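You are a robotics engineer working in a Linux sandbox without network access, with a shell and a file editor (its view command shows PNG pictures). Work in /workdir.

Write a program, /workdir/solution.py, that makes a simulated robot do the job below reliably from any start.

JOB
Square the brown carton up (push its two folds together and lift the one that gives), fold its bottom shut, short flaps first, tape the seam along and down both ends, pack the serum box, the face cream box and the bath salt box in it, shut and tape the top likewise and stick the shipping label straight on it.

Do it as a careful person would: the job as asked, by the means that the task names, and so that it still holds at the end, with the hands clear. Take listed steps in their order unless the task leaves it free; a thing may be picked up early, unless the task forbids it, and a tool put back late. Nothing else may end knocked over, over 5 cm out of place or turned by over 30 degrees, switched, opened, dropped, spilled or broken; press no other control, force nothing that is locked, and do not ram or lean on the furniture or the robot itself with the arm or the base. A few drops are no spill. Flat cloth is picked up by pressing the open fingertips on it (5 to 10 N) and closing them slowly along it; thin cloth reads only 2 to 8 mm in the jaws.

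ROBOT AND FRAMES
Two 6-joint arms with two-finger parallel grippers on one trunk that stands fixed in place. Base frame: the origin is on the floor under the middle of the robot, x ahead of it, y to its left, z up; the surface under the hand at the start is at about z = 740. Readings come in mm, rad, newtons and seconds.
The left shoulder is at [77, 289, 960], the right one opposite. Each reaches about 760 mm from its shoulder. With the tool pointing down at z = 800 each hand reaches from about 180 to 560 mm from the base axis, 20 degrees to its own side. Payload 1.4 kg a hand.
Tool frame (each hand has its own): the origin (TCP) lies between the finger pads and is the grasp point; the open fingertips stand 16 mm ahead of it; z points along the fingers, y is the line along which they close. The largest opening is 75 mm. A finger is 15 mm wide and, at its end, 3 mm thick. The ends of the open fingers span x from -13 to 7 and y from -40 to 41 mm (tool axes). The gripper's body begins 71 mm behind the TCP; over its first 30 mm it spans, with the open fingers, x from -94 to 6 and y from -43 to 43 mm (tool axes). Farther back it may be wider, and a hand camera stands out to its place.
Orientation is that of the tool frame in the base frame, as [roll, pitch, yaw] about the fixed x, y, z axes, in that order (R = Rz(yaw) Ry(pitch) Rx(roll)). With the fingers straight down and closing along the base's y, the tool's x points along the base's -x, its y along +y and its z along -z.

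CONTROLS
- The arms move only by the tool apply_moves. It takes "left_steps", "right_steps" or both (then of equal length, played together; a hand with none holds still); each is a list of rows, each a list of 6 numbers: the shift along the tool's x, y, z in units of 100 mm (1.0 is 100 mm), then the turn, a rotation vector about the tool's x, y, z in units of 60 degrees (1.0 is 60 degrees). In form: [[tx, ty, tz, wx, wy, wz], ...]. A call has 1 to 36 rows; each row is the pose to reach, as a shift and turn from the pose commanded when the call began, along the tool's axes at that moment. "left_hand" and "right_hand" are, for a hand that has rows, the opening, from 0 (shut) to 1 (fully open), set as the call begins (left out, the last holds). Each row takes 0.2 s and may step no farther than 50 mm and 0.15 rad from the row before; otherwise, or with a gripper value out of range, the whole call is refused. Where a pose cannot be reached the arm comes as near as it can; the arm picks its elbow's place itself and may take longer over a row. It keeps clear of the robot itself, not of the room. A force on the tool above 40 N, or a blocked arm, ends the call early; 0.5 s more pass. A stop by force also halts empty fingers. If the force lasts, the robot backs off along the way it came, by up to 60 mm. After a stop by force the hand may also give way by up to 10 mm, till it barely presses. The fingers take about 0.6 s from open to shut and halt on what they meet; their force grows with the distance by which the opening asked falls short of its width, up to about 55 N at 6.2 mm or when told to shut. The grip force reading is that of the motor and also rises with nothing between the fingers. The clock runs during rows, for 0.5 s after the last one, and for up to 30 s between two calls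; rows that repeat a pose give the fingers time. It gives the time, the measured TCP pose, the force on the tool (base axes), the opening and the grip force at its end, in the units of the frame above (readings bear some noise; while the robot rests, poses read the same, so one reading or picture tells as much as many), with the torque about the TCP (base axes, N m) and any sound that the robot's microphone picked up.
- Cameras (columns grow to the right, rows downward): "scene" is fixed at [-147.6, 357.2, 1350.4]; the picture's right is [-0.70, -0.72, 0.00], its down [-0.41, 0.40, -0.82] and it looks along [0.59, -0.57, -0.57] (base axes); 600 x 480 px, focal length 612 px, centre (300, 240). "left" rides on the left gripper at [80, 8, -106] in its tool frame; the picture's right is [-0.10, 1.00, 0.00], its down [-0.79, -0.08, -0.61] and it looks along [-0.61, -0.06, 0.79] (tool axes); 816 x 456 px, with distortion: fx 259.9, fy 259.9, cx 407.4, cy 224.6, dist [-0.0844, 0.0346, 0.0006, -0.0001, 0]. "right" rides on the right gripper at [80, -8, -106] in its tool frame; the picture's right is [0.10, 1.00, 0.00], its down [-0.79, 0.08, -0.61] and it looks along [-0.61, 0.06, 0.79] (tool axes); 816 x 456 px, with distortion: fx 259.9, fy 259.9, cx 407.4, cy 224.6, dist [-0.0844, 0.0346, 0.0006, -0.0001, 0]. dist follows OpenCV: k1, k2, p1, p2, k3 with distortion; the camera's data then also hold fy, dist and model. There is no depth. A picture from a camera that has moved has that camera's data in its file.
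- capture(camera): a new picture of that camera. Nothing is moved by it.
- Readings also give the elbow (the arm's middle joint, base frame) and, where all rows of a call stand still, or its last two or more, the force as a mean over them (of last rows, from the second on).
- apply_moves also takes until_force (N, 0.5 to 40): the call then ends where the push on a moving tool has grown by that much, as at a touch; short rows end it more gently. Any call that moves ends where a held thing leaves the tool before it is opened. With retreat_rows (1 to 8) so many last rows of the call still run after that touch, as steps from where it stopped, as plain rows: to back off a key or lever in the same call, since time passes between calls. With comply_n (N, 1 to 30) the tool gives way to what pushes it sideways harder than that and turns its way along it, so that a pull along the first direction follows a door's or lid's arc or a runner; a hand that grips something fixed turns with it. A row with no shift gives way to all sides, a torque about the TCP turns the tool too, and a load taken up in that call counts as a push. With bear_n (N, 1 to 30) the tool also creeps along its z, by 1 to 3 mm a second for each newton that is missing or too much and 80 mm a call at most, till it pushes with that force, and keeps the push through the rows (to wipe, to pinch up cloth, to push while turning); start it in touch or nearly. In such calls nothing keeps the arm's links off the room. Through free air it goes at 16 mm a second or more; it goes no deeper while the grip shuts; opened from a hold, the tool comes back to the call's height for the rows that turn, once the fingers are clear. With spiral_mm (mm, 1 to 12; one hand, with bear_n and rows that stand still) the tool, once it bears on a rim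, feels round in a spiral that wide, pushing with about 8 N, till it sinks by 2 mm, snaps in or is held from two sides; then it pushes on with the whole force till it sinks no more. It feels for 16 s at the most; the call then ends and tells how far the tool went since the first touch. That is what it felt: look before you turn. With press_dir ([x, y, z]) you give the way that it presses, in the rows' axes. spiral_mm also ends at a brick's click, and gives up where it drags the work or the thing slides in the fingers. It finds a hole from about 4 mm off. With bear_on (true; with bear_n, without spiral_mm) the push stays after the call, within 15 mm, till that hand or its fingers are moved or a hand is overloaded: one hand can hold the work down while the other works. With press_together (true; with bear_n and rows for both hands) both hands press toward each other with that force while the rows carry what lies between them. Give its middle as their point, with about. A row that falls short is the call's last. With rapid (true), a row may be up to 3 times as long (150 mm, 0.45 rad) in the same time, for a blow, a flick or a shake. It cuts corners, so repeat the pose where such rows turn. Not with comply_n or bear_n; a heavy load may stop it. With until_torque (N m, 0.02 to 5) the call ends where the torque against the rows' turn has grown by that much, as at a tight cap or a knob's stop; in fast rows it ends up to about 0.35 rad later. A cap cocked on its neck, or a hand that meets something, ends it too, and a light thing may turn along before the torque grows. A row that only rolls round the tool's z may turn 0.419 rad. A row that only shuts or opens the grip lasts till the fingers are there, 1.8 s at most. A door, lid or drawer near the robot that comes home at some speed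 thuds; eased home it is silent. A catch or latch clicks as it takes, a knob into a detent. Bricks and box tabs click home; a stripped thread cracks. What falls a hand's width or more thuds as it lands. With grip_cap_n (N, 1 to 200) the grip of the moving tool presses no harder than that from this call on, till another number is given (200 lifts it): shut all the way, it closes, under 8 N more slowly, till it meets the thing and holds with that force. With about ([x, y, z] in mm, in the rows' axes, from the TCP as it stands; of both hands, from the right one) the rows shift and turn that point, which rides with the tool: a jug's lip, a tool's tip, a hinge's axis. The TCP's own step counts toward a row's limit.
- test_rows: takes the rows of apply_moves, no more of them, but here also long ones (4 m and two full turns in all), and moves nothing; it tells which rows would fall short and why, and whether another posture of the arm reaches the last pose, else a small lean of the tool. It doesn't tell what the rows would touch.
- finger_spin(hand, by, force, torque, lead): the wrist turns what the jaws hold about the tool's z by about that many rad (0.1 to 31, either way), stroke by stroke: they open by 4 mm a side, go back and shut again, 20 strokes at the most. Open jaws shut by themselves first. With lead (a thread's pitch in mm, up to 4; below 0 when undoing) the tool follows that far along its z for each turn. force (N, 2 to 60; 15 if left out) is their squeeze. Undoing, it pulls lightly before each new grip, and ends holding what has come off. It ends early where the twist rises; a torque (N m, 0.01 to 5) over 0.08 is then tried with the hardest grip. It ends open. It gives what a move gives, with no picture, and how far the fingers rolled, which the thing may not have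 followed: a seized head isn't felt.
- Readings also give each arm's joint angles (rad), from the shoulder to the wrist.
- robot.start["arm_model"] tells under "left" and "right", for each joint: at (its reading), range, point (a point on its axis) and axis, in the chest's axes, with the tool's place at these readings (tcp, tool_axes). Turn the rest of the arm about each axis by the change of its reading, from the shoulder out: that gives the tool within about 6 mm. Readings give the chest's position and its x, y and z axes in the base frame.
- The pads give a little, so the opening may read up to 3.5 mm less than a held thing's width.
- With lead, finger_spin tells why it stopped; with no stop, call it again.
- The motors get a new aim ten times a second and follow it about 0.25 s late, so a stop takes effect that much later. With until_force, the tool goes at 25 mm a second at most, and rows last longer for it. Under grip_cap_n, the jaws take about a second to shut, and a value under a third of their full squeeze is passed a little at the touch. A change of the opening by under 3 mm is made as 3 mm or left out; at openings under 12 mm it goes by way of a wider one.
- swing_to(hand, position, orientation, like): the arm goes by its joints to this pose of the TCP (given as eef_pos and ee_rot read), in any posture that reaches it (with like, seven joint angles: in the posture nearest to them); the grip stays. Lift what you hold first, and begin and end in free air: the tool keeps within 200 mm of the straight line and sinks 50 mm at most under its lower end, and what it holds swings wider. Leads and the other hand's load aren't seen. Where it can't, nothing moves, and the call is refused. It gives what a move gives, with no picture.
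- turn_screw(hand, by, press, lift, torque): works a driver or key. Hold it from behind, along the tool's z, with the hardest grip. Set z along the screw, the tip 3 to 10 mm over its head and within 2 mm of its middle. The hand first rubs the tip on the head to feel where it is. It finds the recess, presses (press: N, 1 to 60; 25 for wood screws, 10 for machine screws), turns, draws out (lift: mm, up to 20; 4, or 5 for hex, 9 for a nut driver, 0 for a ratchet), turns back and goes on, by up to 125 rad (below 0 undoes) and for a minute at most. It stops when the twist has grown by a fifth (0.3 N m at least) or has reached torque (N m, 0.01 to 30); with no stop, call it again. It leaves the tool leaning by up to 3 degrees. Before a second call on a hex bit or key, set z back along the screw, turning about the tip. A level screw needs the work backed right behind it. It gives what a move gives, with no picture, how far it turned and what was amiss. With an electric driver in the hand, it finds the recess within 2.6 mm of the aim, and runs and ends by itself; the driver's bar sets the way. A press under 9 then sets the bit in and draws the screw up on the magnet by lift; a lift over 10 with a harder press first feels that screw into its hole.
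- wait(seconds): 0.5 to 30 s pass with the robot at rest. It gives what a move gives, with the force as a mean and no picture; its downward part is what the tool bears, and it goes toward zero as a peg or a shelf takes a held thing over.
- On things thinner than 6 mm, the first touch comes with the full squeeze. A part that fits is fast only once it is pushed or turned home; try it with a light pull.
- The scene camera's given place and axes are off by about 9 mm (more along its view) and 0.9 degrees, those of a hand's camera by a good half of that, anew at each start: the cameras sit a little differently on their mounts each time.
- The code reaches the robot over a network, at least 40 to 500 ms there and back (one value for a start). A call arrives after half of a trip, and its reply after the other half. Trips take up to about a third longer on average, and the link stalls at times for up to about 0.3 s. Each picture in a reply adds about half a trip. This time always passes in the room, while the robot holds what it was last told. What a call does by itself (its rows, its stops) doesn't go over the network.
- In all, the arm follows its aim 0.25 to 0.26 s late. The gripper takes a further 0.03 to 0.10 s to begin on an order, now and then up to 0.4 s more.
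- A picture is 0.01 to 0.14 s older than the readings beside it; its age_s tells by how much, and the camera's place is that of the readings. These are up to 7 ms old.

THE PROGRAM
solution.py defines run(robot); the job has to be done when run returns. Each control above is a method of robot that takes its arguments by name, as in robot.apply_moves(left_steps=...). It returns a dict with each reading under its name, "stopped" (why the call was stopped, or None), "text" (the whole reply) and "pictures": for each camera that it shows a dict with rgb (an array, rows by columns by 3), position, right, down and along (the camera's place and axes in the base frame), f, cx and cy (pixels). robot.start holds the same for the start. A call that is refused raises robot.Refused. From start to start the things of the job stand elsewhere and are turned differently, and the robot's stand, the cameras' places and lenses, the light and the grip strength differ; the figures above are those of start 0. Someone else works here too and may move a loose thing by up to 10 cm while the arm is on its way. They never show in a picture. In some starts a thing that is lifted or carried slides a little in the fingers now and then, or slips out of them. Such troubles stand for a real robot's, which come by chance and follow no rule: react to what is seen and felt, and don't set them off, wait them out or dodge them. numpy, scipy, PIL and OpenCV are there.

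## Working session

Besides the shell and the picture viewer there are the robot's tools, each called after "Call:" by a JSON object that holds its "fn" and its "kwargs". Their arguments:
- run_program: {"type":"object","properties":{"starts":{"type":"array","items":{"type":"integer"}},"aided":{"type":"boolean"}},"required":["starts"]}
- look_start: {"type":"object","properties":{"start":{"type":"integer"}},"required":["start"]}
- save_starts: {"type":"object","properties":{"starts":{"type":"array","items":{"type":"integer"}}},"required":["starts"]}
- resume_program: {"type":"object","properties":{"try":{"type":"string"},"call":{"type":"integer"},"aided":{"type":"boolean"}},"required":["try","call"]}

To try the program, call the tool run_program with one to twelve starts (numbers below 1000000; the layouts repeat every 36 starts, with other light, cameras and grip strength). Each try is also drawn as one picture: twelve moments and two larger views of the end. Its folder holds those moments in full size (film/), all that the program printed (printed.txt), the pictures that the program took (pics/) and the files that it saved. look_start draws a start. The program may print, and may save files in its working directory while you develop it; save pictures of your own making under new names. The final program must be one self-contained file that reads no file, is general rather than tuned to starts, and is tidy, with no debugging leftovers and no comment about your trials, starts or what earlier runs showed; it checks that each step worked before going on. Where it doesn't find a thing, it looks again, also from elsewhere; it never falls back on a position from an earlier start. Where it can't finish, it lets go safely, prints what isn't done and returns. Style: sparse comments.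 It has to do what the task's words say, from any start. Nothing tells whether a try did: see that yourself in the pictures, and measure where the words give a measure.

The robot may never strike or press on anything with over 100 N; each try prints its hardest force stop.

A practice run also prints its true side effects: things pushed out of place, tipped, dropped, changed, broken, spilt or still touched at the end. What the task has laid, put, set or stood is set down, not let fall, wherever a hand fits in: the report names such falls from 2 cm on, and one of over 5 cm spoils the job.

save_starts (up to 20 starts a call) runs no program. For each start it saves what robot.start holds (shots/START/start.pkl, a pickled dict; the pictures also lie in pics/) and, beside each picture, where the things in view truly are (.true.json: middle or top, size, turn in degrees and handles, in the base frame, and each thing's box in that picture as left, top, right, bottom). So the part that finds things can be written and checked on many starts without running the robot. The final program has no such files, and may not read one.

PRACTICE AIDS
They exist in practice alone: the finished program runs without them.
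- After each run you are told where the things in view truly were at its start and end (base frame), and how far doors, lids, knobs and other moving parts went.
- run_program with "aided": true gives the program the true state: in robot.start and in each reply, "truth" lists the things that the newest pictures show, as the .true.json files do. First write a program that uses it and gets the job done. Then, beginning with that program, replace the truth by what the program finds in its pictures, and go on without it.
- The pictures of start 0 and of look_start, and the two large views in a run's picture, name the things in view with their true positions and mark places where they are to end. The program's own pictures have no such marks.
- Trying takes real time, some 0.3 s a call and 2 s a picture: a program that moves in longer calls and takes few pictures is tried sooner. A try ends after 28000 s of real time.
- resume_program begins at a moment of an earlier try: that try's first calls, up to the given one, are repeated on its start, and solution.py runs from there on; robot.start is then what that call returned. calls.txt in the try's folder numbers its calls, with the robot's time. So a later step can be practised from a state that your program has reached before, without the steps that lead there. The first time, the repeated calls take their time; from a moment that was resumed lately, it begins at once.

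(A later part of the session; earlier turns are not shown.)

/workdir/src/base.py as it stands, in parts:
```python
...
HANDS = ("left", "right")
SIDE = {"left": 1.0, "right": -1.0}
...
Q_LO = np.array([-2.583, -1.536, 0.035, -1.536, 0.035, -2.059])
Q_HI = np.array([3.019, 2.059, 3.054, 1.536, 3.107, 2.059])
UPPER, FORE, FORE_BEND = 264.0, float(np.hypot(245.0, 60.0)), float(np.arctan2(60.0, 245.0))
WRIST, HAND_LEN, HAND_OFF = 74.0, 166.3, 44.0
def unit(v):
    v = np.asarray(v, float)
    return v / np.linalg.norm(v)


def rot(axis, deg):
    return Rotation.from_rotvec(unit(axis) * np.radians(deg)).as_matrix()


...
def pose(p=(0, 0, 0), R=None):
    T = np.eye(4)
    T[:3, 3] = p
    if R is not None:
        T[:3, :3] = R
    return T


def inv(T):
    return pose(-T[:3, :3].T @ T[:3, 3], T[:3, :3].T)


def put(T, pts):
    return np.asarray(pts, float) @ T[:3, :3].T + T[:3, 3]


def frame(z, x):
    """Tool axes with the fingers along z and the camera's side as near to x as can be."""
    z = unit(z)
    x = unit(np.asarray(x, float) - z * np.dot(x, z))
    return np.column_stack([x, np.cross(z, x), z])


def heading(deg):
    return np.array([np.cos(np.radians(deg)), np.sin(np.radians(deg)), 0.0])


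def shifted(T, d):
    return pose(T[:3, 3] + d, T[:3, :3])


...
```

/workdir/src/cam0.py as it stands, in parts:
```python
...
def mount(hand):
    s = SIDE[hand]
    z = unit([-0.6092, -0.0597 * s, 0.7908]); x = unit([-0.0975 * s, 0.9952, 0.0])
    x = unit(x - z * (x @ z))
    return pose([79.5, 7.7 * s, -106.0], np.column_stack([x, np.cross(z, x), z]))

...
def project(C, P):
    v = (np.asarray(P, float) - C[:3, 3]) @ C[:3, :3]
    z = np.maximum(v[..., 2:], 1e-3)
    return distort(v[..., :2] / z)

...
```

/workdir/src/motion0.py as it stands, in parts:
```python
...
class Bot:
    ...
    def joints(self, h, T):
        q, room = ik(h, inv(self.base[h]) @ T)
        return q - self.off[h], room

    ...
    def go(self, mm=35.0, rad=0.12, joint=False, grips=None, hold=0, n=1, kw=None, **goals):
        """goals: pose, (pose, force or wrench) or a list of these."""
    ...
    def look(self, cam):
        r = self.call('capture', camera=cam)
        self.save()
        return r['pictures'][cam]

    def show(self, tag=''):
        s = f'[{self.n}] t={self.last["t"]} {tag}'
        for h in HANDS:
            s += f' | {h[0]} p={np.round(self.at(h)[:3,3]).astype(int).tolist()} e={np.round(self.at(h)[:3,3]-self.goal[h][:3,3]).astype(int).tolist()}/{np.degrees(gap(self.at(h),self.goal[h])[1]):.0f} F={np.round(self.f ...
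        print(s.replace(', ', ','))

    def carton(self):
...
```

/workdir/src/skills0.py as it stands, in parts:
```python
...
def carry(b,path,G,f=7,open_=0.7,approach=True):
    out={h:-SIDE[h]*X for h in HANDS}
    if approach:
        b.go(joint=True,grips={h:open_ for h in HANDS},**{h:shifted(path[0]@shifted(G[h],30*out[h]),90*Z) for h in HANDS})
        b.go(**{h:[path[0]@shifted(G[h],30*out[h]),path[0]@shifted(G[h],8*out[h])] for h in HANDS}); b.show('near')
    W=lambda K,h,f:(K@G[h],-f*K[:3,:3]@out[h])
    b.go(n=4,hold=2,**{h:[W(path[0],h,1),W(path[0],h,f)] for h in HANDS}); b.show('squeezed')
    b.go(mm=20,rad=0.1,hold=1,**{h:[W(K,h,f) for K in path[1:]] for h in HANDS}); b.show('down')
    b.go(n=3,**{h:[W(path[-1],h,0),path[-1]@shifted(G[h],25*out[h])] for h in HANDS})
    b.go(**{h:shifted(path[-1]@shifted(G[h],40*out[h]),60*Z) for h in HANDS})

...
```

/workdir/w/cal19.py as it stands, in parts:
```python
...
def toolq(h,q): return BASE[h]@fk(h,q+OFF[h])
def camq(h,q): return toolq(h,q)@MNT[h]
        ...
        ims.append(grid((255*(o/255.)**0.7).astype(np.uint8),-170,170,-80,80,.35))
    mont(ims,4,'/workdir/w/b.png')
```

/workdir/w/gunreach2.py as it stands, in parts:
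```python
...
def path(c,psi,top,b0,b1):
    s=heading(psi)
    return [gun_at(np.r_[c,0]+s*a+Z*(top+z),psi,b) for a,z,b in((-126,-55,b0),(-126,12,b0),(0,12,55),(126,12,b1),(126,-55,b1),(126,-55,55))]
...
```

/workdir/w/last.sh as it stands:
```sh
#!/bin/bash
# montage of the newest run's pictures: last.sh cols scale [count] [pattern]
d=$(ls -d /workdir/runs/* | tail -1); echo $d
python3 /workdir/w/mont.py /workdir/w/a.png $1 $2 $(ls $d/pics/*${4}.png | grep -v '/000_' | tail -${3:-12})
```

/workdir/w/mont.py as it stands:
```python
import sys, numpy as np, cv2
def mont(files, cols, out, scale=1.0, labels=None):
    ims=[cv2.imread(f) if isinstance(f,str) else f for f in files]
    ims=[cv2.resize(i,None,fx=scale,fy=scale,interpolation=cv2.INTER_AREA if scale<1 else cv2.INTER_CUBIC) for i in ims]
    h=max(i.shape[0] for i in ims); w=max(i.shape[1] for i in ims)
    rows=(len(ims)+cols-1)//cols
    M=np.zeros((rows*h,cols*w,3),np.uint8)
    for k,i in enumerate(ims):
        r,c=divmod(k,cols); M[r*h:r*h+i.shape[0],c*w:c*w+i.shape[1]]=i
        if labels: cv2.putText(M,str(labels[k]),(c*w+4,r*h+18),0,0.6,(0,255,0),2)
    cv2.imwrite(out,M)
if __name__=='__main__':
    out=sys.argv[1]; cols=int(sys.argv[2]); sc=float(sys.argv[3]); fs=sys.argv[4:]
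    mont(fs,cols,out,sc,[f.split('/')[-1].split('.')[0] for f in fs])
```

View /workdir/w/a.png

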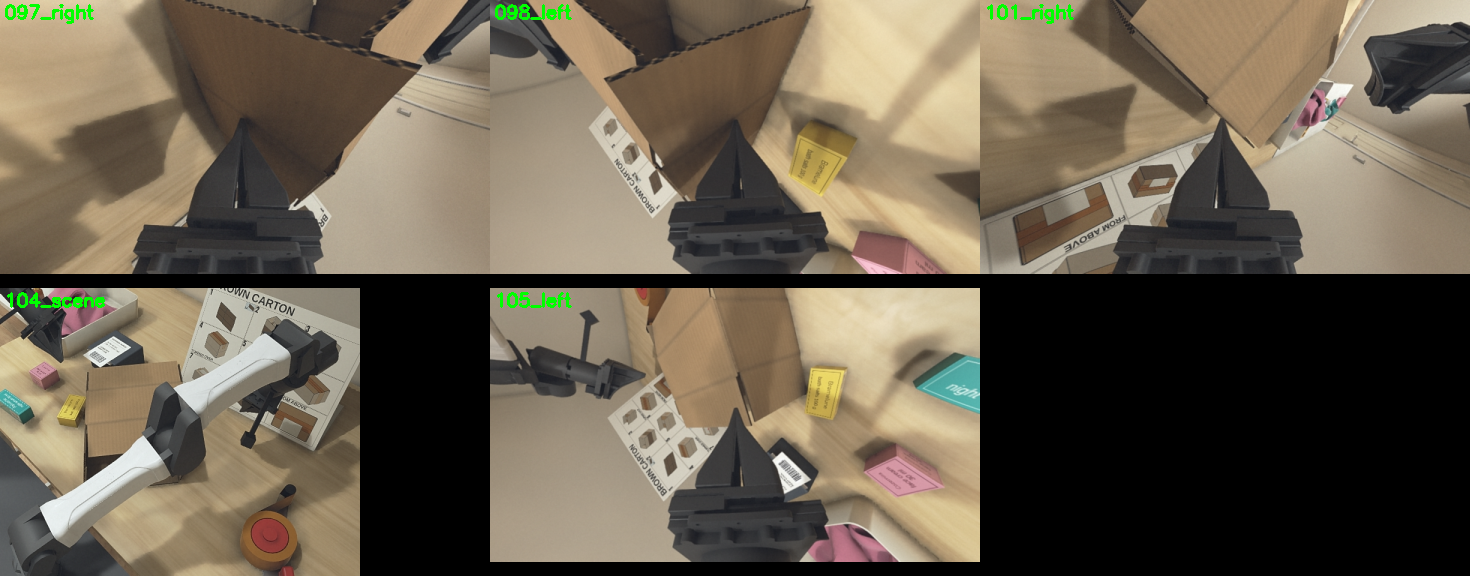

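```bash
cd /workdir; cat > solution.py <<'E'
import sys; sys.path.insert(0,'/workdir/src')
from skills0 import *
from cam0 import *
def look_at(b,h,target,eye):
    best=None
    for r in range(0,360,10):
        z=unit(np.array(target,float)-eye); x=unit(np.cross(z,Z)); C=pose(eye,np.column_stack([x,np.cross(z,x),z])@rot(Z,r))
        T=C@inv(mount(h))@pose(R=rot(Y,14)); room=b.joints(h,T)[1]
        if best is None or room>best[0]: best=room,T
    print(best[0]); return best[1]
def run(robot):
    b=Bot(robot,'/workdir/runs/021_start19/state63.pkl')
    R=frame([1,0,-0.2],-Z); p=np.array([560,-200,1090.])
    L=look_at(b,'left',p-[110,0,0],np.array([420,30,1120.]))
    b.go(joint=True,left=L,right=pose(p,R),grips={'left':0.,'right':1.},hold=2); b.show(); b.look('left')
    b.go(right=pose(p+[0,-44,44],R@rot(Z,-90)),rad=0.14,hold=2); b.show(); b.look('left')
    b.go(right=pose(p+[0,-44,44],R@rot(Z,-90)),grips={'right':0.},hold=4); b.show(); b.look('left')
    b.go(right=pose(p+[0,44,44],R@rot(Z,90)),joint=True,hold=2); b.show(); b.look('left')
E
python3 - <<'E'
import sys; sys.path.insert(0,'/workdir')
from solution import *
class R_: start={}
b=Bot(R_(),'/workdir/runs/021_start19/state63.pkl')
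R=frame([1,0,-0.2],-Z); p=np.array([560,-200,1090.])
L=look_at(b,'left',p-[110,0,0],np.array([420,30,1120.])); print(L.round(2))
for T in (pose(p,R),pose(p+[0,-44,44],R@rot(Z,-90)),pose(p+[0,44,44],R@rot(Z,90))): print(b.joints('right',T), put(T,[-44,0,0]))
E
```

```text
0.8895990883611511
[[ 4.40000e-01  4.20000e-01  8.00000e-01  4.38650e+02]
 [ 8.80000e-01 -0.00000e+00 -4.80000e-01 -1.00230e+02]
 [-2.00000e-01  9.10000e-01 -3.70000e-01  1.10248e+03]
 [ 0.00000e+00  0.00000e+00  0.00000e+00  1.00000e+00]]
(array([ 0.30994927,  0.02955998,  1.94336771, -0.25089064,  1.88844372,
        0.01647407]), np.float64(1.0918847562365852)) [ 568.62910995 -200.         1133.14554973]
(array([ 0.31742992, -0.00211908,  1.97199871, -0.24734937,  1.89575125,
       -1.55264792]), np.float64(0.5508450390109922)) [ 560. -200. 1134.]
(array([ 0.31742992, -0.00211908,  1.97199871, -0.24734937,  1.89575125,
        1.58894474]), np.float64(0.4255623073992154)) [ 560. -200. 1134.]
```

```bash
cd /workdir; sed -i 's/\[420,30,1120.\]/[440,85,1130.]/' solution.py
```

```text
(no output)
```

Call:
{"fn": "resume_program", "kwargs": {"try": "021_start19", "call": 63}}

```text
start 19: the program ran to its end; ended at 132 s after 8 calls; force stops 0; side effects: none; picture: runs/024_start19/film.png
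truly, at the start (base frame, mm): brown carton middle [385.0, -148.0, 742.0], turned -75.0 degrees; serum box middle [257.0, 189.0, 759.0], turned 96.0 degrees; brown carton inside top [342.0, -159.0, 818.0], turned -75.0 degrees; face cream box middle [382.0, 232.0, 760.0], turned -85.0 degrees; bath salt box middle [360.0, 64.0, 756.0], turned 33.0 degrees; shipping label middle [539.0, 130.0, 815.0], turned -88.0 degrees; brown carton left bottom flap middle [294.0, -136.0, 748.0], turned to 0.0 degrees (shut 90.0, open 0.0); brown carton front bottom flap middle [299.0, -171.0, 742.0], turned to 0.0 degrees (shut 90.0, open 0.0); brown carton left wall middle [375.0, -114.0, 748.0], turned to 2.0 degrees (shut 90.0, open 0.0); brown carton left top flap middle [457.0, -91.0, 748.0], turned to 0.0 degrees (shut 90.0, open 0.0); brown carton back bottom flap middle [339.0, -316.0, 751.0], turned to 0.0 degrees (shut 90.0, open 0.0); brown carton front top flap middle [470.0, -124.0, 742.0], turned to 0.0 degrees (shut 90.0, open 0.0); brown carton back wall middle [424.0, -292.0, 751.0], turned to 178.0 degrees (shut 90.0, open 0.0); brown carton right bottom flap middle [352.0, -348.0, 744.0], turned to -0.0 degrees (shut 90.0, open 0.0); brown carton back top flap middle [510.0, -269.0, 751.0], turned to 0.0 degrees (shut 90.0, open 0.0); red tape gun middle [435.0, -466.0, 769.0], turned 4.0 degrees
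truly, at the end (base frame, mm): brown carton middle [406.0, -133.0, 742.0], turned -76.0 degrees; serum box middle [257.0, 189.0, 759.0], turned 96.0 degrees; face cream box middle [382.0, 232.0, 760.0], turned -85.0 degrees; bath salt box middle [360.0, 64.0, 756.0], turned 33.0 degrees; shipping label middle [539.0, 130.0, 815.0], turned -88.0 degrees; brown carton back top flap middle [491.0, -106.0, 896.0], turned to -0.5 degrees (shut 90.0, open 0.0); brown carton back wall middle [405.0, -128.0, 895.0], turned to 88.1 degrees (shut 90.0, open 0.0); brown carton back bottom flap middle [320.0, -149.0, 886.0], turned to 14.9 degrees (shut 90.0, open 0.0); brown carton right top flap middle [515.0, -218.0, 819.0], turned to -0.0 degrees (shut 90.0, open 0.0); brown carton left top flap middle [460.0, -2.0, 819.0], turned to 1.3 degrees (shut 90.0, open 0.0); brown carton left wall middle [377.0, -22.0, 819.0], turned to 91.9 degrees (shut 90.0, open 0.0); brown carton right wall middle [433.0, -239.0, 819.0], turned to 91.9 degrees (shut 90.0, open 0.0); brown carton left bottom flap middle [295.0, -43.0, 819.0], turned to -0.0 degrees (shut 90.0, open 0.0); carton leaflet middle [768.0, -244.0, 873.0], turned -82.0 degrees; brown carton right bottom flap middle [351.0, -260.0, 819.0], turned to -0.0 degrees (shut 90.0, open 0.0); brown carton front top flap middle [492.0, -111.0, 742.0], turned to 0.7 degrees (shut 90.0, open 0.0)
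truly, parts that move: brown carton left bottom flap turns from 90 (shut) to 0 (open) degrees: 0 at the start, 0 to 0 on the way, -0 at the end; brown carton front bottom flap turns from 90 (shut) to 0 (open) degrees: 0 at the start, 0 to 1.2 on the way, 1.2 at the end; brown carton left wall turns from 90 (shut) to 0 (open) degrees: 2 at the start, 2 to 91.9 on the way, 91.9 at the end; brown carton left top flap turns from 90 (shut) to 0 (open) degrees: 0 at the start, 0 to 1.3 on the way, 1.3 at the end; brown carton back bottom flap turns from 90 (shut) to 0 (open) degrees: 0 at the start, 0 to 14.9 on the way, 14.9 at the end; brown carton front top flap turns from 90 (shut) to 0 (open) degrees: 0 at the start, 0 to 0.7 on the way, 0.7 at the end; brown carton back wall turns from 90 (shut) to 0 (open) degrees: 178 at the start, 88.1 to 178 on the way, 88.1 at the end; brown carton right bottom flap turns from 90 (shut) to 0 (open) degrees: -0 at the start, -0 to -0 on the way, -0 at the end
0.9176016899227246
[64] t=117.8  | l p=[445,-46,1110] e=[-1,0,0]/0 F=[-2,3,-1] W=[0,0,0] o=0.0 | r p=[561,-202,1088] e=[1,-2,-2]/0 F=[4,1,1] W=[-1,0,0] o=74.9
[66] t=121.9  | l p=[445,-47,1111] e=[-1,-1,0]/0 F=[-1,3,-1] W=[0,0,0] o=0.0 | r p=[560,-244,1133] e=[0,0,-1]/0 F=[4,2,1] W=[1,0,0] o=74.9
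[68] t=124.7  | l p=[445,-47,1111] e=[-1,-1,0]/0 F=[-1,2,-1] W=[0,0,0] o=0.0 | r p=[560,-244,1133] e=[0,0,-1]/0 F=[3,2,1] W=[0,0,0] o=0.0
[70] t=131.3  | l p=[453,-47,1128] e=[7,-1,17]/4 F=[0,2,1] W=[-2,0,-2] o=0.0 | r p=[556,-163,1113] e=[-4,-7,-21]/5 F=[0,-2,-2] W=[5,2,1] o=0.0
```

```bash
cd /workdir; cat > w/handv.py <<'E'
import sys; sys.path.insert(0,'/workdir/src'); sys.path.insert(0,'/workdir/w')
from cal19 import *
import glob
from mont import mont
d=sorted(glob.glob('/workdir/runs/*'))[-1]; ims=[]
for n,plane in ((65,'xz'),(67,'yz'),(69,'yz'),(71,'yz')):
    L=pickle.load(open(f'{d}/log{n}.pkl','rb')); img=L['r']['pictures']['left']['rgb'][...,::-1]
    C=inv(toolq('right',L['q']['right']))@camq('left',L['q']['left']); print(C[:3,3].round())
    res=0.45
    zs=np.arange(-290,40,res); a=np.arange(130,-130,-res)
    A,Zz=np.meshgrid(a,zs,indexing='ij')
    P=np.stack([A,0*A,Zz],-1) if plane=='xz' else np.stack([0*A,A,Zz],-1)
    uv=project(C,P).astype(np.float32); o=cv2.remap(img,uv[...,0],uv[...,1],cv2.INTER_CUBIC); o=(255*(o/255.)**0.55).astype(np.uint8)
    for z in range(-280,40,20):
        cv2.putText(o,str(z),(int((z+290)/res)-12,12),0,0.35,(255,0,0))
        for x in range(-120,130,20): cv2.circle(o,(int((z+290)/res),int((130-x)/res)),1,(0,255,0),-1)
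    for x in range(-120,130,20): cv2.putText(o,str(x),(0,int((130-x)/res)+4),0,0.35,(255,0,0))
    ims.append(o)
mont(ims,2,'/workdir/w/b.png')
E
python3 w/handv.py
```

```text
[ -27.  285. -155.]
[-325.   16. -148.]
[-326.   16. -146.]
[ 240.   26. -153.]
```

View /workdir/w/b.png

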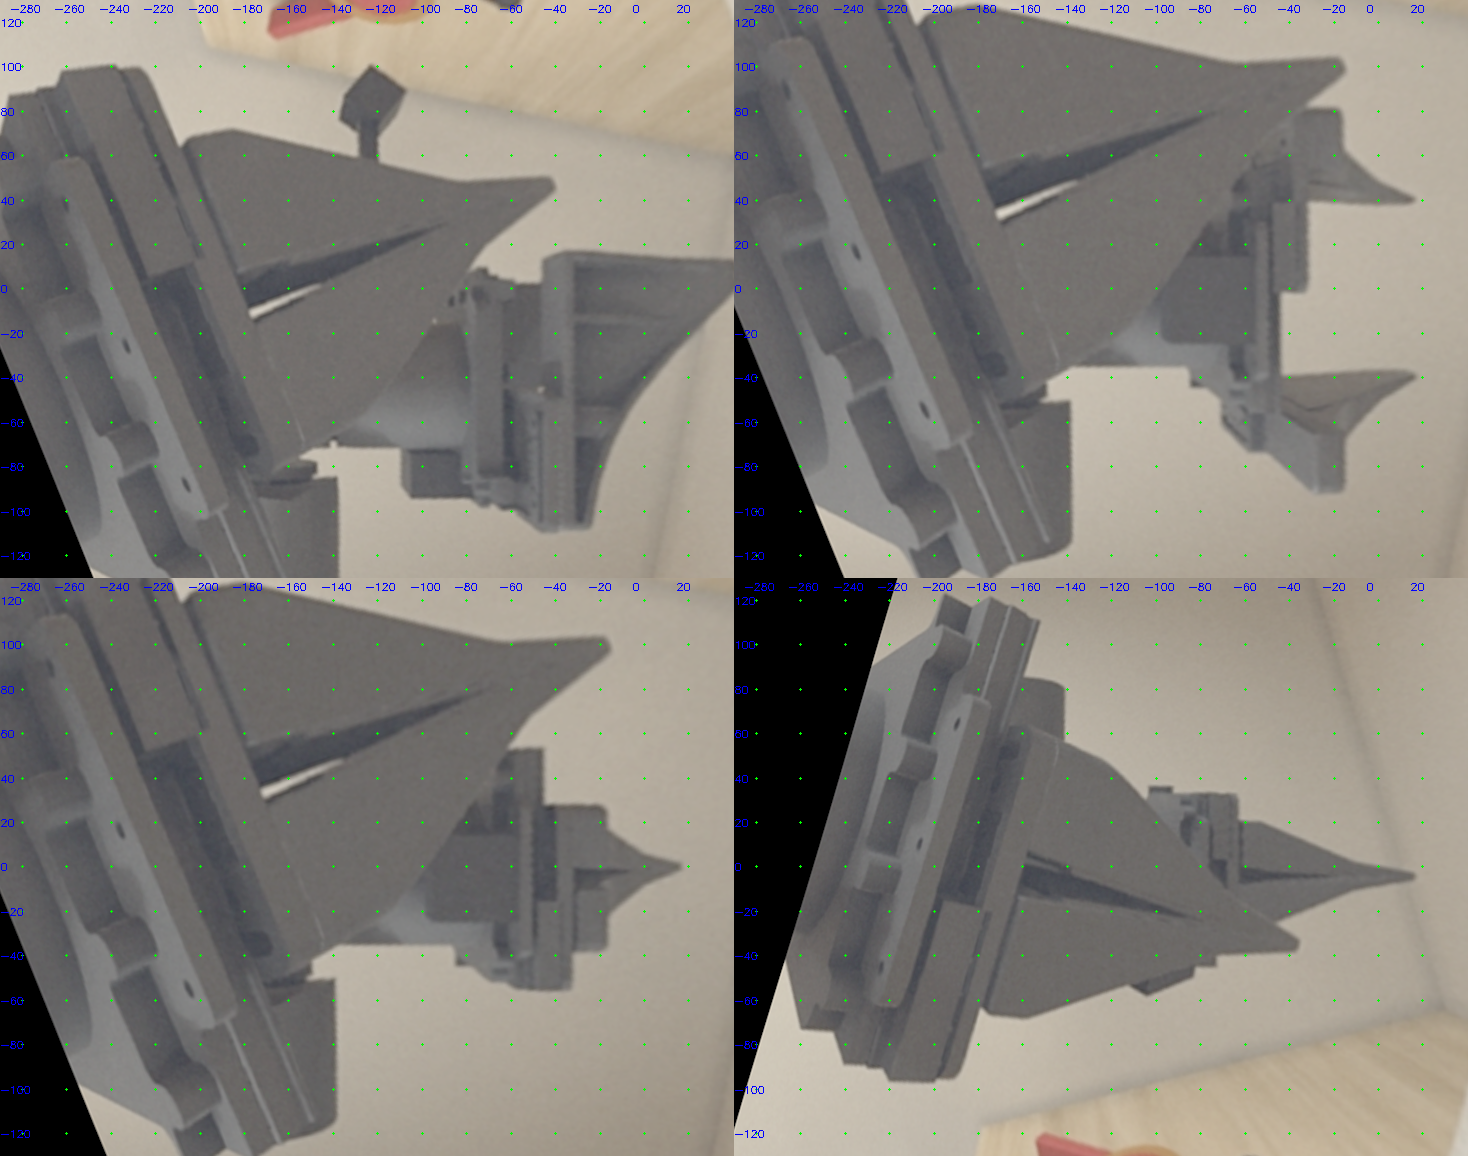

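```bash
cd /workdir; cat > src/plan0.py <<'E'
from base import *

def poses(p, R):
    p, R = np.asarray(p, float), np.asarray(R, float)
    T = np.zeros(np.broadcast_shapes(p.shape[:-1], R.shape[:-2]) + (4, 4))
    T[..., :3, :3], T[..., :3, 3], T[..., 3, 3] = R, p, 1.0
    return T

def ikv(hand, T):
    """Vectorised: joint angles, room, elbow and wrist points."""
    s = SIDE[hand]
    x, z = T[..., :3, 0], T[..., :3, 2]
    root = np.array([60.0, 300.0 * s, 960.0])
    c = T[..., :3, 3] - HAND_LEN * z - HAND_OFF * x
    v = c - root
    yaw = np.arctan2(v[..., 1], v[..., 0])
    o = np.zeros_like(yaw)
    e, n = np.stack([np.cos(yaw), np.sin(yaw), o], -1), np.stack([-np.sin(yaw), np.cos(yaw), o], -1)
    dot = lambda a, b: (a * b).sum(-1)
    b = np.arcsin(np.clip(dot(z, n), -1, 1))
    a4 = np.arctan2(dot(z, e), z[..., 2]) % (2 * np.pi)
    d = np.sin(a4)[..., None] * e + np.cos(a4)[..., None] * Z
    r, h = dot(v, e) - 20.0 - WRIST * np.sin(a4), v[..., 2] - WRIST * np.cos(a4)
    reach = np.hypot(r, h)
    bend = np.arccos(np.clip((reach ** 2 - UPPER ** 2 - FORE ** 2) / (2 * UPPER * FORE), -1, 1))
    a2 = np.arctan2(r, h) - np.arctan2(FORE * np.sin(bend), UPPER + FORE * np.cos(bend))
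    y0 = np.cos(b)[..., None] * n - np.sin(b)[..., None] * d
    roll = np.arctan2(dot(x, y0), dot(x, np.cross(y0, z)))
    q3 = bend + FORE_BEND
    q = np.stack([-s * yaw, a2, q3, a4 - a2 - q3, np.pi / 2 + s * b, -s * roll], -1)
    room = np.minimum(np.minimum(q - Q_LO, Q_HI - q).min(-1), (UPPER + FORE - 4.0 - reach) / 100.0)
    elbow = root + 20 * e + UPPER * (np.sin(a2)[..., None] * e + np.cos(a2)[..., None] * Z)
    return q, room, elbow, c - WRIST * d

def hand_balls(opening):
    g = opening / 2
    fing = [(7, 2, 16), (-5, 2, 16), (7, 6, -10), (-22, 6, -10), (8, 15, -32), (-42, 15, -28), (-66, 20, -39), (-92, 24, -45), (8, 25, -60), (-42, 25, -60), (-92, 24, -65)]
    B = [(x, s * (g + y), z, 0) for x, y, z in fing for s in (-1, 1)]
    B += [(x, y, -85, 15) for x in (-8, -44, -80) for y in (-32, 0, 32)]
    B += [(-44, 0, -120, 36), (-44, 0, -166, 46), (85, 0, -122, 24), (50, 0, -125, 9), (20, 0, -125, 9)]
    return np.array(B, float)

def balls(hand, T, opening=0.0, extra=None):
    """Spheres (…, n, 4) round the hand and the arm, and the joints' room."""
    q, room, elbow, wrist = ikv(hand, T)
    B = hand_balls(opening) if extra is None else np.r_[hand_balls(opening), extra]
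    P = np.einsum('...ij,nj->...ni', T[..., :3, :3], B[:, :3]) + T[..., None, :3, 3]
    k = np.array([0, .25, .5, .75, 1])[:, None]
    A = wrist[..., None, :] * (1 - k) + elbow[..., None, :] * k
    r = np.r_[B[:, 3], 46, 38, 38, 45, 55]
    P = np.concatenate([P, A], -2)
    return np.concatenate([P, np.broadcast_to(r[:, None], P.shape[:-1] + (1,))], -1), room

def box_gap(B, T, half):
    d = np.abs((B[..., :3] - T[:3, 3]) @ T[:3, :3]) - half
    return np.linalg.norm(np.maximum(d, 0), axis=-1) + np.minimum(d.max(-1), 0) - B[..., 3]

def ball_gap(A, B):
    return (np.linalg.norm(A[..., :, None, :3] - B[..., None, :, :3], axis=-1) - A[..., :, None, 3] - B[..., None, :, 3]).min((-1, -2))

def frames(z, x):
    z = z / np.linalg.norm(z, axis=-1, keepdims=True)
    x = x - z * (x * z).sum(-1, keepdims=True)
    x = x / np.linalg.norm(x, axis=-1, keepdims=True)
    return np.stack([x, np.cross(z, x), z], -1)

def orientations(axis, upto, step=12, rolls=15):
    """Tool orientations whose fingers lie within upto degrees of axis."""
    axis = unit(axis); a = unit(np.cross(axis, X if abs(axis[0]) < .9 else Y)); c = np.cross(axis, a)
    zs = [axis]
    for t in np.radians(np.arange(step, upto + 1, step)):
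        ph = np.linspace(0, 2 * np.pi, max(4, int(2 * np.pi * np.sin(t) / np.radians(step))), endpoint=False)
        zs += list(np.cos(t) * axis + np.sin(t) * (np.cos(ph)[:, None] * a + np.sin(ph)[:, None] * c))
    zs = np.array(zs)
    R = frames(zs, np.broadcast_to(np.array([-1.0, 0.013, -1.0]), zs.shape))
    S = Rotation.from_rotvec(np.radians(np.arange(0, 360, rolls))[:, None] * Z).as_matrix()
    return (R[:, None] @ S[None]).reshape(-1, 3, 3)
E
cat >> src/skills0.py <<'E'

from plan0 import *
def evalu(b,h,T,opening=0.0,extra=None):
    Tb=inv(b.base[h])@T
    B,room=balls(h,Tb,opening,extra); B=B.copy(); B[...,:3]=put(b.base[h],B[...,:3])
    return B,room-0.04

def pinch_pose(b,h,P,planes=True):
    """one tool orientation (in the frame that yaws with u) for the whole pivot path"""
    n0=SIDE[h]*Y   # outward when yaw=-90
    R0=orientations(-n0,60,10)
    Rs=np.array([rot(Z,yaw+90) for p,yaw in P]); N=Rs@n0
    R=Rs[None]@R0[:,None]
    tips=hand_balls(0)[:4,:3]
    k=np.argmin(np.einsum('cij,nj,i->cn',R0,tips,n0),1)
    T=poses(np.array([p for p,_ in P])+113.5*N-np.einsum('cpij,cj->cpi',R,tips[k]),R)
    B,room=evalu(b,h,T)
    wall=(np.einsum('cpni,pi->cpn',B[...,:3]-np.array([p for p,_ in P])[:,None],N)-113.5-B[...,3])
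    d=np.linalg.norm(B[...,:3]-T[...,None,:3,3],axis=-1)
    slope=(wall/d)[...,4:].min((1,2))
    low=(B[...,2]-B[...,3])[...,4:].min((1,2))-790
    corner=np.abs(R0[:,:,0]@n0)
    sc=np.minimum.reduce([room.min(1)/0.3,slope/0.3,low/15,corner/0.15])
    i=np.argmax(sc); print(h,'score',sc[i].round(2),'room',room.min(1)[i].round(2),'slope',slope[i].round(2),'low',low[i].round(),'z',R0[i][:,2].round(2),'x',R0[i][:,0].round(2))
    return T[i],N

def pivot(b,P,f=4,look=False):
    S={h:pinch_pose(b,h,P) for h in HANDS}
    T=lambda h,i,out=0: shifted(S[h][0][i],out*S[h][1][i])
    F=lambda h,i,f: -f*S[h][1][i]
    b.go(joint=True,grips={h:0 for h in HANDS},**{h:shifted(T(h,0,30),90*Z) for h in HANDS})
    b.go(**{h:[T(h,0,30),T(h,0,8)] for h in HANDS}); b.show('near')
    b.go(n=3,hold=1,**{h:[(T(h,0),F(h,0,1)),(T(h,0),F(h,0,f))] for h in HANDS}); b.show('squeezed')
    if look: b.look('right'); b.look('left')
    b.go(mm=15,hold=3,**{h:[(T(h,i),F(h,i,f)) for i in range(1,len(P)-1)] for h in HANDS}); b.show('up')
    if look: b.look('right'); b.carton()
    b.go(mm=8,hold=2,**{h:(T(h,-1),F(h,-1,f)) for h in HANDS}); b.show('down')
    b.go(n=3,**{h:[(T(h,-1),F(h,-1,0)),T(h,-1,25),T(h,-1,50)] for h in HANDS})
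E
cat > solution.py <<'E'
import sys; sys.path.insert(0,'/workdir/src')
from skills0 import *
v=heading(14); c=np.array([406,-133,818.])
p=c-45*v; q=np.array([400,-140,0.])
P=[(p,-76),(p+50*Z+10*v,-76),(q+(740+195)*Z,-74),(q+(740+171-3)*Z,-74)]
def run(robot):
    b=Bot(robot,'/workdir/runs/021_start19/state63.pkl')
    pivot(b,P,5,look=True); b.look('scene'); b.carton(); b.look('left')
E
cat > w/dry.py <<'E'
import sys; sys.path.insert(0,'/workdir')
from solution import *
import time
class R_: start={}
def dry(state): return Bot(R_(),'/workdir/runs/'+state+'.pkl')
E
python3 - <<'E'
exec(open('/workdir/w/dry.py').read())
b=dry('021_start19/state63'); t=time.time()
for h in HANDS: pinch_pose(b,h,P)
print(time.time()-t)
E
```

```text
left score 1.38 room 0.42 slope 0.41 low 35.0 z [ 0.41 -0.77 -0.5 ] x [-0.91 -0.27 -0.32]
right score 0.19 room 0.09 slope 0.06 low 4.0 z [ 0.45  0.87 -0.22] x [-0.89  0.44 -0.09]
0.5590825080871582
```

```bash
cd /workdir; python3 - <<'E'
exec(open('/workdir/w/dry.py').read())
import skills0,io,contextlib
b=dry('021_start19/state63')
for z in (930,860):
  for yaw in (-120,-105,-90,-75,-60):
    print('z',z,'yaw',yaw)
    for x in (500,420,340):
        s=''
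        for y in (50,-50,-150,-250,-350):
            s+=' |'
            for h in HANDS:
                f=io.StringIO()
                with contextlib.redirect_stdout(f): pinch_pose(b,h,[(np.array([x,y,z]),yaw)])
                s+=' %5s'%f.getvalue().split()[2]
        print(x,s)
E
```

```text
z 930 yaw -120
500  | -0.26  1.56 |  0.19  1.67 |  0.56  1.39 |   0.8  1.05 |  0.82  0.84
420  |   0.1  1.45 |  0.47  1.52 |  0.78  1.27 |  1.09  1.05 |  1.19   0.5
340  |  0.35  1.14 |  0.71  1.41 |  1.03  1.26 |  1.24  1.01 |  1.54  0.62
z 930 yaw -105
500  |  0.49   1.7 |  0.83  1.44 |  1.19  1.06 |  1.52  0.78 |  1.41  0.24
420  |   0.5  1.67 |  0.97  1.39 |  1.34  1.09 |  1.64  0.62 |  1.83  0.24
340  |   0.8  1.52 |  1.11  1.34 |  1.44  1.05 |  1.74  0.75 |  1.86  0.13
z 930 yaw -90
500  |  0.99  1.44 |  1.35  1.09 |   1.7  0.65 |  1.86   0.2 |  1.87 -0.37
420  |  0.99  1.43 |  1.42  1.02 |  1.72   0.7 |  1.86  0.32 |  1.86 -0.35
340  |  1.05   1.4 |  1.39  1.07 |  1.68  0.67 |  1.68   0.5 |  1.83 -0.16
z 930 yaw -75
500  |  1.44  0.91 |  1.69  0.49 |  1.72  0.13 |  1.84 -0.45 |  1.85 -1.18
420  |  1.34  1.07 |  1.68  0.67 |  1.68  0.29 |  1.68 -0.31 |  1.69 -1.02
340  |  1.31  1.08 |  1.51  0.85 |  1.55   0.5 |  1.68 -0.01 |  1.69 -0.73
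z 930 yaw -60
500  |  1.68  0.25 |  1.68 -0.18 |  1.68 -0.65 |  1.69 -1.29 |  1.71 -1.94
420  |  1.62  0.48 |  1.38  0.18 |  1.69 -0.33 |  1.69 -0.95 |  1.69 -1.68
340  |  1.43  0.81 |  1.12  0.37 |  1.43 -0.09 |  1.64 -0.58 |  1.69 -1.35
z 860 yaw -120
500  | -0.19  1.54 |  0.19  1.56 |  0.57  1.31 |  0.74  1.02 |  0.35  0.84
420  |  0.18  1.45 |  0.49  1.42 |  0.73  1.12 |  1.05   1.0 |  0.91  0.69
340  |  0.41  1.11 |   0.8  1.23 |  0.98  1.23 |  1.21  1.07 |  1.43  0.79
z 860 yaw -105
500  |  0.51  1.64 |  0.81  1.31 |  1.16  1.02 |  1.43  0.82 |  0.96  0.32
420  |  0.65  1.55 |  0.94  1.24 |  1.27  1.03 |   1.6  0.77 |  1.64  0.37
340  |  0.83  1.45 |  1.06  1.12 |  1.37  1.07 |  1.66  0.86 |  1.86  0.32
z 860 yaw -90
500  |  0.96  1.35 |  1.28  1.05 |  1.64  0.64 |  1.86  0.28 |  1.64 -0.28
420  |  1.02   1.3 |  1.35  0.99 |  1.63  0.82 |  1.68  0.44 |  1.86 -0.15
340  |  1.05   1.3 |  1.26  1.03 |   1.6   0.9 |  1.68  0.57 |  1.68 -0.01
z 860 yaw -75
500  |  1.35  0.91 |  1.63   0.6 |  1.68  0.18 |  1.68 -0.38 |  1.74 -1.04
420  |  1.22  1.04 |  1.52  0.79 |  1.68  0.39 |  1.68 -0.11 |  1.68 -0.75
340  |  1.11  1.05 |  1.35  0.87 |  1.53  0.62 |  1.68  0.15 |  1.64 -0.44
z 860 yaw -60
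500  |  1.54  0.27 |  1.68 -0.11 |  1.68 -0.57 |  1.64 -1.13 |  1.64 -1.75
420  |  1.35  0.59 |   1.3  0.25 |  1.55 -0.19 |  1.64  -0.7 |  1.64 -1.43
340  |  1.26  0.82 |  1.08  0.47 |  1.32  0.12 |  1.61 -0.31 |  1.66  -1.0
```

```bash
cd /workdir; cat > solution.py <<'E'
import sys; sys.path.insert(0,'/workdir/src')
from skills0 import *
v=heading(14); c=np.array([406,-133,818.])
p=c-45*v; q=np.array([400,-110,0.])
P=[(p,-76),(p+50*Z+10*v,-80),(q+(740+195)*Z,-88),(q+(740+171-3)*Z,-85)]
def run(robot):
    b=Bot(robot,'/workdir/runs/021_start19/state63.pkl')
    pivot(b,P,5,look=True); b.look('scene'); b.carton(); b.look('left')
E
```

```text
(no output)
```

Call:
{"fn": "resume_program", "kwargs": {"try": "021_start19", "call": 63, "aided": true}}

```text
start 19: the program ran to its end; ended at 131 s after 11 calls; force stops 0; side effects: none; picture: runs/025_start19/film.png
truly, at the start (base frame, mm): brown carton middle [385.0, -148.0, 742.0], turned -75.0 degrees; serum box middle [257.0, 189.0, 759.0], turned 96.0 degrees; brown carton inside top [342.0, -159.0, 818.0], turned -75.0 degrees; face cream box middle [382.0, 232.0, 760.0], turned -85.0 degrees; bath salt box middle [360.0, 64.0, 756.0], turned 33.0 degrees; shipping label middle [539.0, 130.0, 815.0], turned -88.0 degrees; brown carton left bottom flap middle [294.0, -136.0, 748.0], turned to 0.0 degrees (shut 90.0, open 0.0); brown carton front bottom flap middle [299.0, -171.0, 742.0], turned to 0.0 degrees (shut 90.0, open 0.0); brown carton left wall middle [375.0, -114.0, 748.0], turned to 2.0 degrees (shut 90.0, open 0.0); brown carton left top flap middle [457.0, -91.0, 748.0], turned to 0.0 degrees (shut 90.0, open 0.0); brown carton back bottom flap middle [339.0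, -316.0, 751.0], turned to 0.0 degrees (shut 90.0, open 0.0); brown carton front top flap middle [470.0, -124.0, 742.0], turned to 0.0 degrees (shut 90.0, open 0.0); brown carton back wall middle [424.0, -292.0, 751.0], turned to 178.0 degrees (shut 90.0, open 0.0); brown carton right bottom flap middle [352.0, -348.0, 744.0], turned to -0.0 degrees (shut 90.0, open 0.0); brown carton back top flap middle [510.0, -269.0, 751.0], turned to 0.0 degrees (shut 90.0, open 0.0); red tape gun middle [435.0, -466.0, 769.0], turned 4.0 degrees
truly, at the end (base frame, mm): brown carton middle [405.0, -122.0, 742.0], turned -82.0 degrees; serum box middle [257.0, 189.0, 759.0], turned 96.0 degrees; face cream box middle [382.0, 232.0, 760.0], turned -85.0 degrees; bath salt box middle [360.0, 64.0, 756.0], turned 33.0 degrees; shipping label middle [539.0, 130.0, 815.0], turned -88.0 degrees; brown carton right wall middle [421.0, -235.0, 819.0], turned to 87.9 degrees (shut 90.0, open 0.0); brown carton left wall middle [390.0, -14.0, 819.0], turned to 87.9 degrees (shut 90.0, open 0.0); brown carton right bottom flap middle [337.0, -247.0, 818.0], turned to -0.0 degrees (shut 90.0, open 0.0); brown carton right top flap middle [506.0, -223.0, 818.0], turned to -0.0 degrees (shut 90.0, open 0.0); brown carton left top flap middle [474.0, -3.0, 819.0], turned to 1.3 degrees (shut 90.0, open 0.0); brown carton left bottom flap middle [306.0, -26.0, 819.0], turned to -0.0 degrees (shut 90.0, open 0.0); brown carton back wall middle [406.0, -127.0, 895.0], turned to 92.1 degrees (shut 90.0, open 0.0); brown carton back bottom flap middle [319.0, -139.0, 886.0], turned to 14.7 degrees (shut 90.0, open 0.0); brown carton back top flap middle [494.0, -115.0, 896.0], turned to -0.5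 degrees (shut 90.0, open 0.0); label feeder middle [565.0, 131.0, 777.0], turned -88.0 degrees; brown carton front bottom flap middle [317.0, -134.0, 742.0], turned to 1.1 degrees (shut 90.0, open 0.0)
truly, parts that move: brown carton left bottom flap turns from 90 (shut) to 0 (open) degrees: 0 at the start, 0 to 0 on the way, -0 at the end; brown carton front bottom flap turns from 90 (shut) to 0 (open) degrees: 0 at the start, 0 to 1.2 on the way, 1.1 at the end; brown carton left wall turns from 90 (shut) to 0 (open) degrees: 2 at the start, 2 to 91.9 on the way, 87.9 at the end; brown carton left top flap turns from 90 (shut) to 0 (open) degrees: 0 at the start, 0 to 1.3 on the way, 1.3 at the end; brown carton back bottom flap turns from 90 (shut) to 0 (open) degrees: 0 at the start, 0 to 14.9 on the way, 14.7 at the end; brown carton front top flap turns from 90 (shut) to 0 (open) degrees: 0 at the start, 0 to 0 on the way, 0 at the end; brown carton back wall turns from 90 (shut) to 0 (open) degrees: 178 at the start, 88.1 to 178 on the way, 92.1 at the end; brown carton right bottom flap turns from 90 (shut) to 0 (open) degrees: -0 at the start, -0 to -0 on the way, -0 at the end
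left score 1.38 room 0.42 slope 0.41 low 35.0 z [ 0.41 -0.77 -0.5 ] x [-0.91 -0.27 -0.32]
right score 0.4 room 0.28 slope 0.12 low 11.0 z [ 0.18  0.87 -0.47] x [-0.92  0.32  0.23]
   ! out of reach right 11 -0.033 [-0.36  0.85  1.34  1.54  0.65 -0.52]
[65] t=117.8 near | l p=[328,-11,827] e=[-1,0,0]/0 F=[-1,3,2] W=[1,-1,-1] o=0.0 | r p=[396,-276,818] e=[-3,1,-4]/1 F=[5,-4,-4] W=[1,-1,1] o=0.0
[66] t=120.0 squeezed | l p=[331,-22,829] e=[-1,-3,2]/1 F=[-3,5,2] W=[0,-3,1] o=0.0 | r p=[395,-267,822] e=[-2,3,0]/1 F=[2,-5,-2] W=[-1,3,0] o=0.0
[69] t=124.5 up | l p=[390,7,952] e=[-5,-12,9]/3 F=[-1,-1,-3] W=[0,0,0] o=0.0 | r p=[403,-229,942] e=[-5,11,3]/3 F=[3,-2,-1] W=[-1,-1,1] o=0.0
     carton [405.0, -122.0, 742.0] yaw -82.0 tilt 0 bbf=15 btf=-0 bw=92 fbf=1 lbf=-0 ltf=1 lw=88 rbf=-0 rtf=-0 rw=88 
[71] t=127.1 down | l p=[385,6,926] e=[-3,-12,9]/3 F=[1,1,2] W=[0,1,0] o=0.0 | r p=[410,-229,919] e=[-4,11,7]/3 F=[-4,2,0] W=[0,0,0] o=0.0
     carton [405.0, -122.0, 742.0] yaw -82.0 tilt 0 bbf=15 btf=-0 bw=92 fbf=1 lbf=-0 ltf=1 lw=88 rbf=-0 rtf=-0 rw=88
```

```bash
cd /workdir; w/last.sh 3 0.6 10
```

```text
/workdir/runs/025_start19
```

View /workdir/w/a.png

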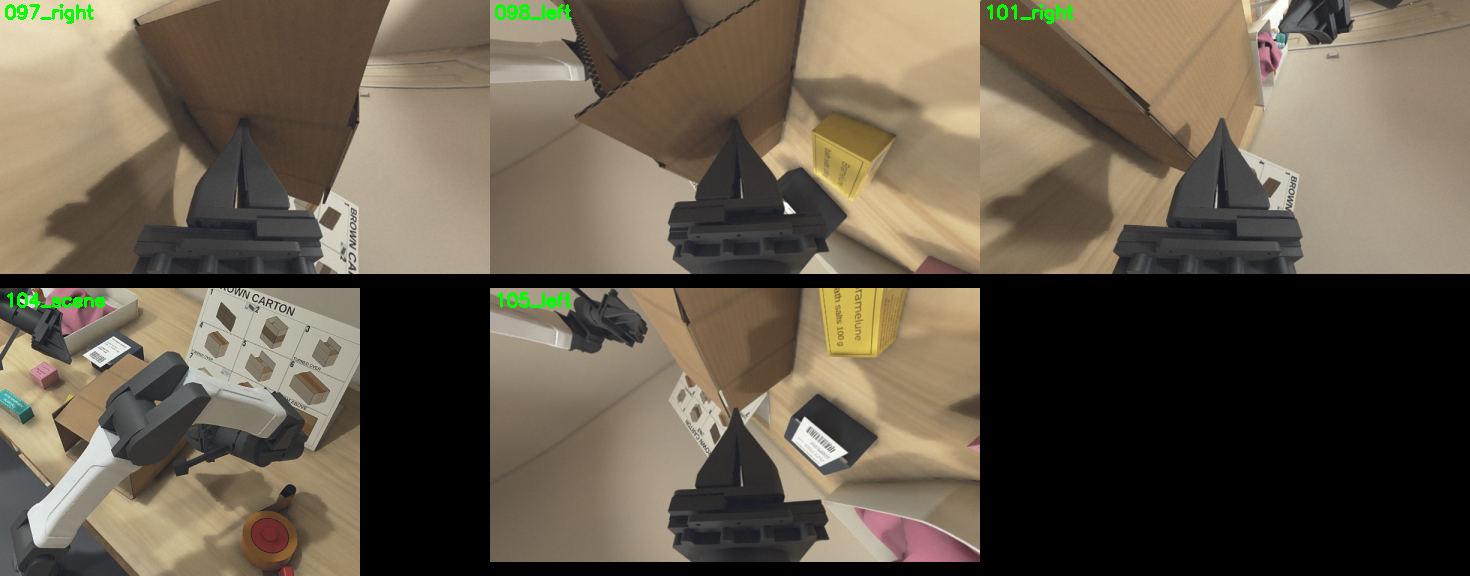

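```bash
cd /workdir; sed -i 's/pivot(b,P,5,look=True)/pivot(b,P,10,look=True)/' solution.py; sed -i "s/    if look: b.look('right'); b.look('left')/    b.go(mm=15,hold=1,**{h:(T(h,1),F(h,1,f)) for h in HANDS}); b.show('mid')\n    if look: b.look('right'); b.look('left'); b.carton()/; s/for i in range(1,len(P)-1)\]/for i in range(2,len(P)-1)]/" src/skills0.py
```

```text
(no output)
```

Call:
{"fn": "resume_program", "kwargs": {"try": "021_start19", "call": 63, "aided": true}}

```text
start 19: the program ran to its end; ended at 132 s after 12 calls; force stops 0; side effects: none; picture: runs/026_start19/film.png
truly, at the start (base frame, mm): brown carton middle [385.0, -148.0, 742.0], turned -75.0 degrees; serum box middle [257.0, 189.0, 759.0], turned 96.0 degrees; brown carton inside top [342.0, -159.0, 818.0], turned -75.0 degrees; face cream box middle [382.0, 232.0, 760.0], turned -85.0 degrees; bath salt box middle [360.0, 64.0, 756.0], turned 33.0 degrees; shipping label middle [539.0, 130.0, 815.0], turned -88.0 degrees; brown carton left bottom flap middle [294.0, -136.0, 748.0], turned to 0.0 degrees (shut 90.0, open 0.0); brown carton front bottom flap middle [299.0, -171.0, 742.0], turned to 0.0 degrees (shut 90.0, open 0.0); brown carton left wall middle [375.0, -114.0, 748.0], turned to 2.0 degrees (shut 90.0, open 0.0); brown carton left top flap middle [457.0, -91.0, 748.0], turned to 0.0 degrees (shut 90.0, open 0.0); brown carton back bottom flap middle [339.0, -316.0, 751.0], turned to 0.0 degrees (shut 90.0, open 0.0); brown carton front top flap middle [470.0, -124.0, 742.0], turned to 0.0 degrees (shut 90.0, open 0.0); brown carton back wall middle [424.0, -292.0, 751.0], turned to 178.0 degrees (shut 90.0, open 0.0); brown carton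 right bottom flap middle [352.0, -348.0, 744.0], turned to -0.0 degrees (shut 90.0, open 0.0); brown carton back top flap middle [510.0, -269.0, 751.0], turned to 0.0 degrees (shut 90.0, open 0.0); red tape gun middle [435.0, -466.0, 769.0], turned 4.0 degrees
truly, at the end (base frame, mm): brown carton middle [385.0, -81.0, 742.0], turned -81.0 degrees; serum box middle [257.0, 189.0, 759.0], turned 96.0 degrees; face cream box middle [382.0, 232.0, 760.0], turned -85.0 degrees; bath salt box middle [360.0, 68.0, 756.0], turned 28.0 degrees; shipping label middle [539.0, 130.0, 815.0], turned -88.0 degrees; brown carton left wall middle [369.0, 13.0, 817.0], turned to 77.4 degrees (shut 90.0, open 0.0); brown carton right wall middle [406.0, -208.0, 817.0], turned to 77.4 degrees (shut 90.0, open 0.0); brown carton left top flap middle [453.0, 26.0, 817.0], turned to 1.3 degrees (shut 90.0, open 0.0); brown carton right top flap middle [489.0, -194.0, 816.0], turned to -0.0 degrees (shut 90.0, open 0.0); brown carton right bottom flap middle [322.0, -222.0, 816.0], turned to -1.3 degrees (shut 90.0, open 0.0); brown carton left bottom flap middle [286.0, -1.0, 817.0], turned to -0.0 degrees (shut 90.0, open 0.0); brown carton back wall middle [390.0, -114.0, 892.0], turned to 102.6 degrees (shut 90.0, open 0.0); brown carton back top flap middle [478.0, -99.0, 892.0], turned to -0.4 degrees (shut 90.0, open 0.0); brown carton back bottom flap middle [303.0, -128.0, 883.0], turned to 12.8 degrees (shut 90.0, open 0.0); brown carton front top flap middle [473.0, -67.0, 742.0], turned to 0.6 degrees (shut 90.0, open 0.0); label feeder middle [565.0, 131.0, 777.0], turned -88.0 degrees
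truly, parts that move: brown carton left bottom flap turns from 90 (shut) to 0 (open) degrees: 0 at the start, 0 to 0 on the way, -0 at the end; brown carton front bottom flap turns from 90 (shut) to 0 (open) degrees: 0 at the start, 0 to 1.2 on the way, 1 at the end; brown carton left wall turns from 90 (shut) to 0 (open) degrees: 2 at the start, 2 to 91.9 on the way, 77.4 at the end; brown carton left top flap turns from 90 (shut) to 0 (open) degrees: 0 at the start, 0 to 1.3 on the way, 1.3 at the end; brown carton back bottom flap turns from 90 (shut) to 0 (open) degrees: 0 at the start, 0 to 14.9 on the way, 12.8 at the end; brown carton front top flap turns from 90 (shut) to 0 (open) degrees: 0 at the start, 0 to 0.6 on the way, 0.6 at the end; brown carton back wall turns from 90 (shut) to 0 (open) degrees: 178 at the start, 88.1 to 178 on the way, 102.6 at the end; brown carton right bottom flap turns from 90 (shut) to 0 (open) degrees: -0 at the start, -1.3 to -0 on the way, -1.3 at the end
left score 1.38 room 0.42 slope 0.41 low 35.0 z [ 0.41 -0.77 -0.5 ] x [-0.91 -0.27 -0.32]
right score 0.4 room 0.28 slope 0.12 low 11.0 z [ 0.18  0.87 -0.47] x [-0.92  0.32  0.23]
   ! out of reach right 11 -0.033 [-0.36  0.85  1.34  1.54  0.65 -0.52]
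[65] t=117.7 near | l p=[328,-11,828] e=[-1,0,1]/0 F=[-1,3,0] W=[1,-1,-1] o=0.0 | r p=[396,-276,817] e=[-3,1,-5]/1 F=[6,-4,-4] W=[1,-1,1] o=0.0
[66] t=120.0 squeezed | l p=[330,-22,829] e=[-1,-3,3]/1 F=[-3,9,1] W=[2,-8,0] o=0.0 | r p=[393,-266,823] e=[-3,4,1]/1 F=[5,-10,-2] W=[-2,8,0] o=0.0
[67] t=121.8 mid | l p=[351,-41,909] e=[1,-26,32]/8 F=[-2,0,-1] W=[-1,1,1] o=0.0 | r p=[387,-253,881] e=[-10,17,8]/6 F=[3,-2,-2] W=[0,2,0] o=0.0
     carton [385.0, -81.0, 742.0] yaw -81.0 tilt 0 bbf=13 btf=-0 bw=107 fbf=1 ftf=1 lbf=-0 ltf=1 lw=73 rbf=-1 rtf=-0 rw=73 
[70] t=125.5 up | l p=[386,-5,964] e=[-10,-24,20]/7 F=[-2,0,-2] W=[0,0,0] o=0.0 | r p=[399,-220,950] e=[-8,20,11]/5 F=[3,-3,0] W=[1,0,0] o=0.0
     carton [385.0, -81.0, 742.0] yaw -81.0 tilt 0 bbf=13 btf=-0 bw=103 fbf=1 lbf=-0 ltf=1 lw=77 rbf=-1 rtf=-0 rw=77 
[72] t=128.0 down | l p=[381,-6,939] e=[-8,-24,22]/7 F=[2,1,2] W=[0,0,0] o=0.0 | r p=[406,-218,925] e=[-8,21,13]/6 F=[-4,2,1] W=[0,0,0] o=0.0
     carton [385.0, -81.0, 742.0] yaw -81.0 tilt 0 bbf=13 btf=-0 bw=103 fbf=1 lbf=-0 ltf=1 lw=77 rbf=-1 rtf=-0 rw=77
```

```bash
cd /workdir; w/last.sh 3 0.6 10
```

```text
/workdir/runs/026_start19
```

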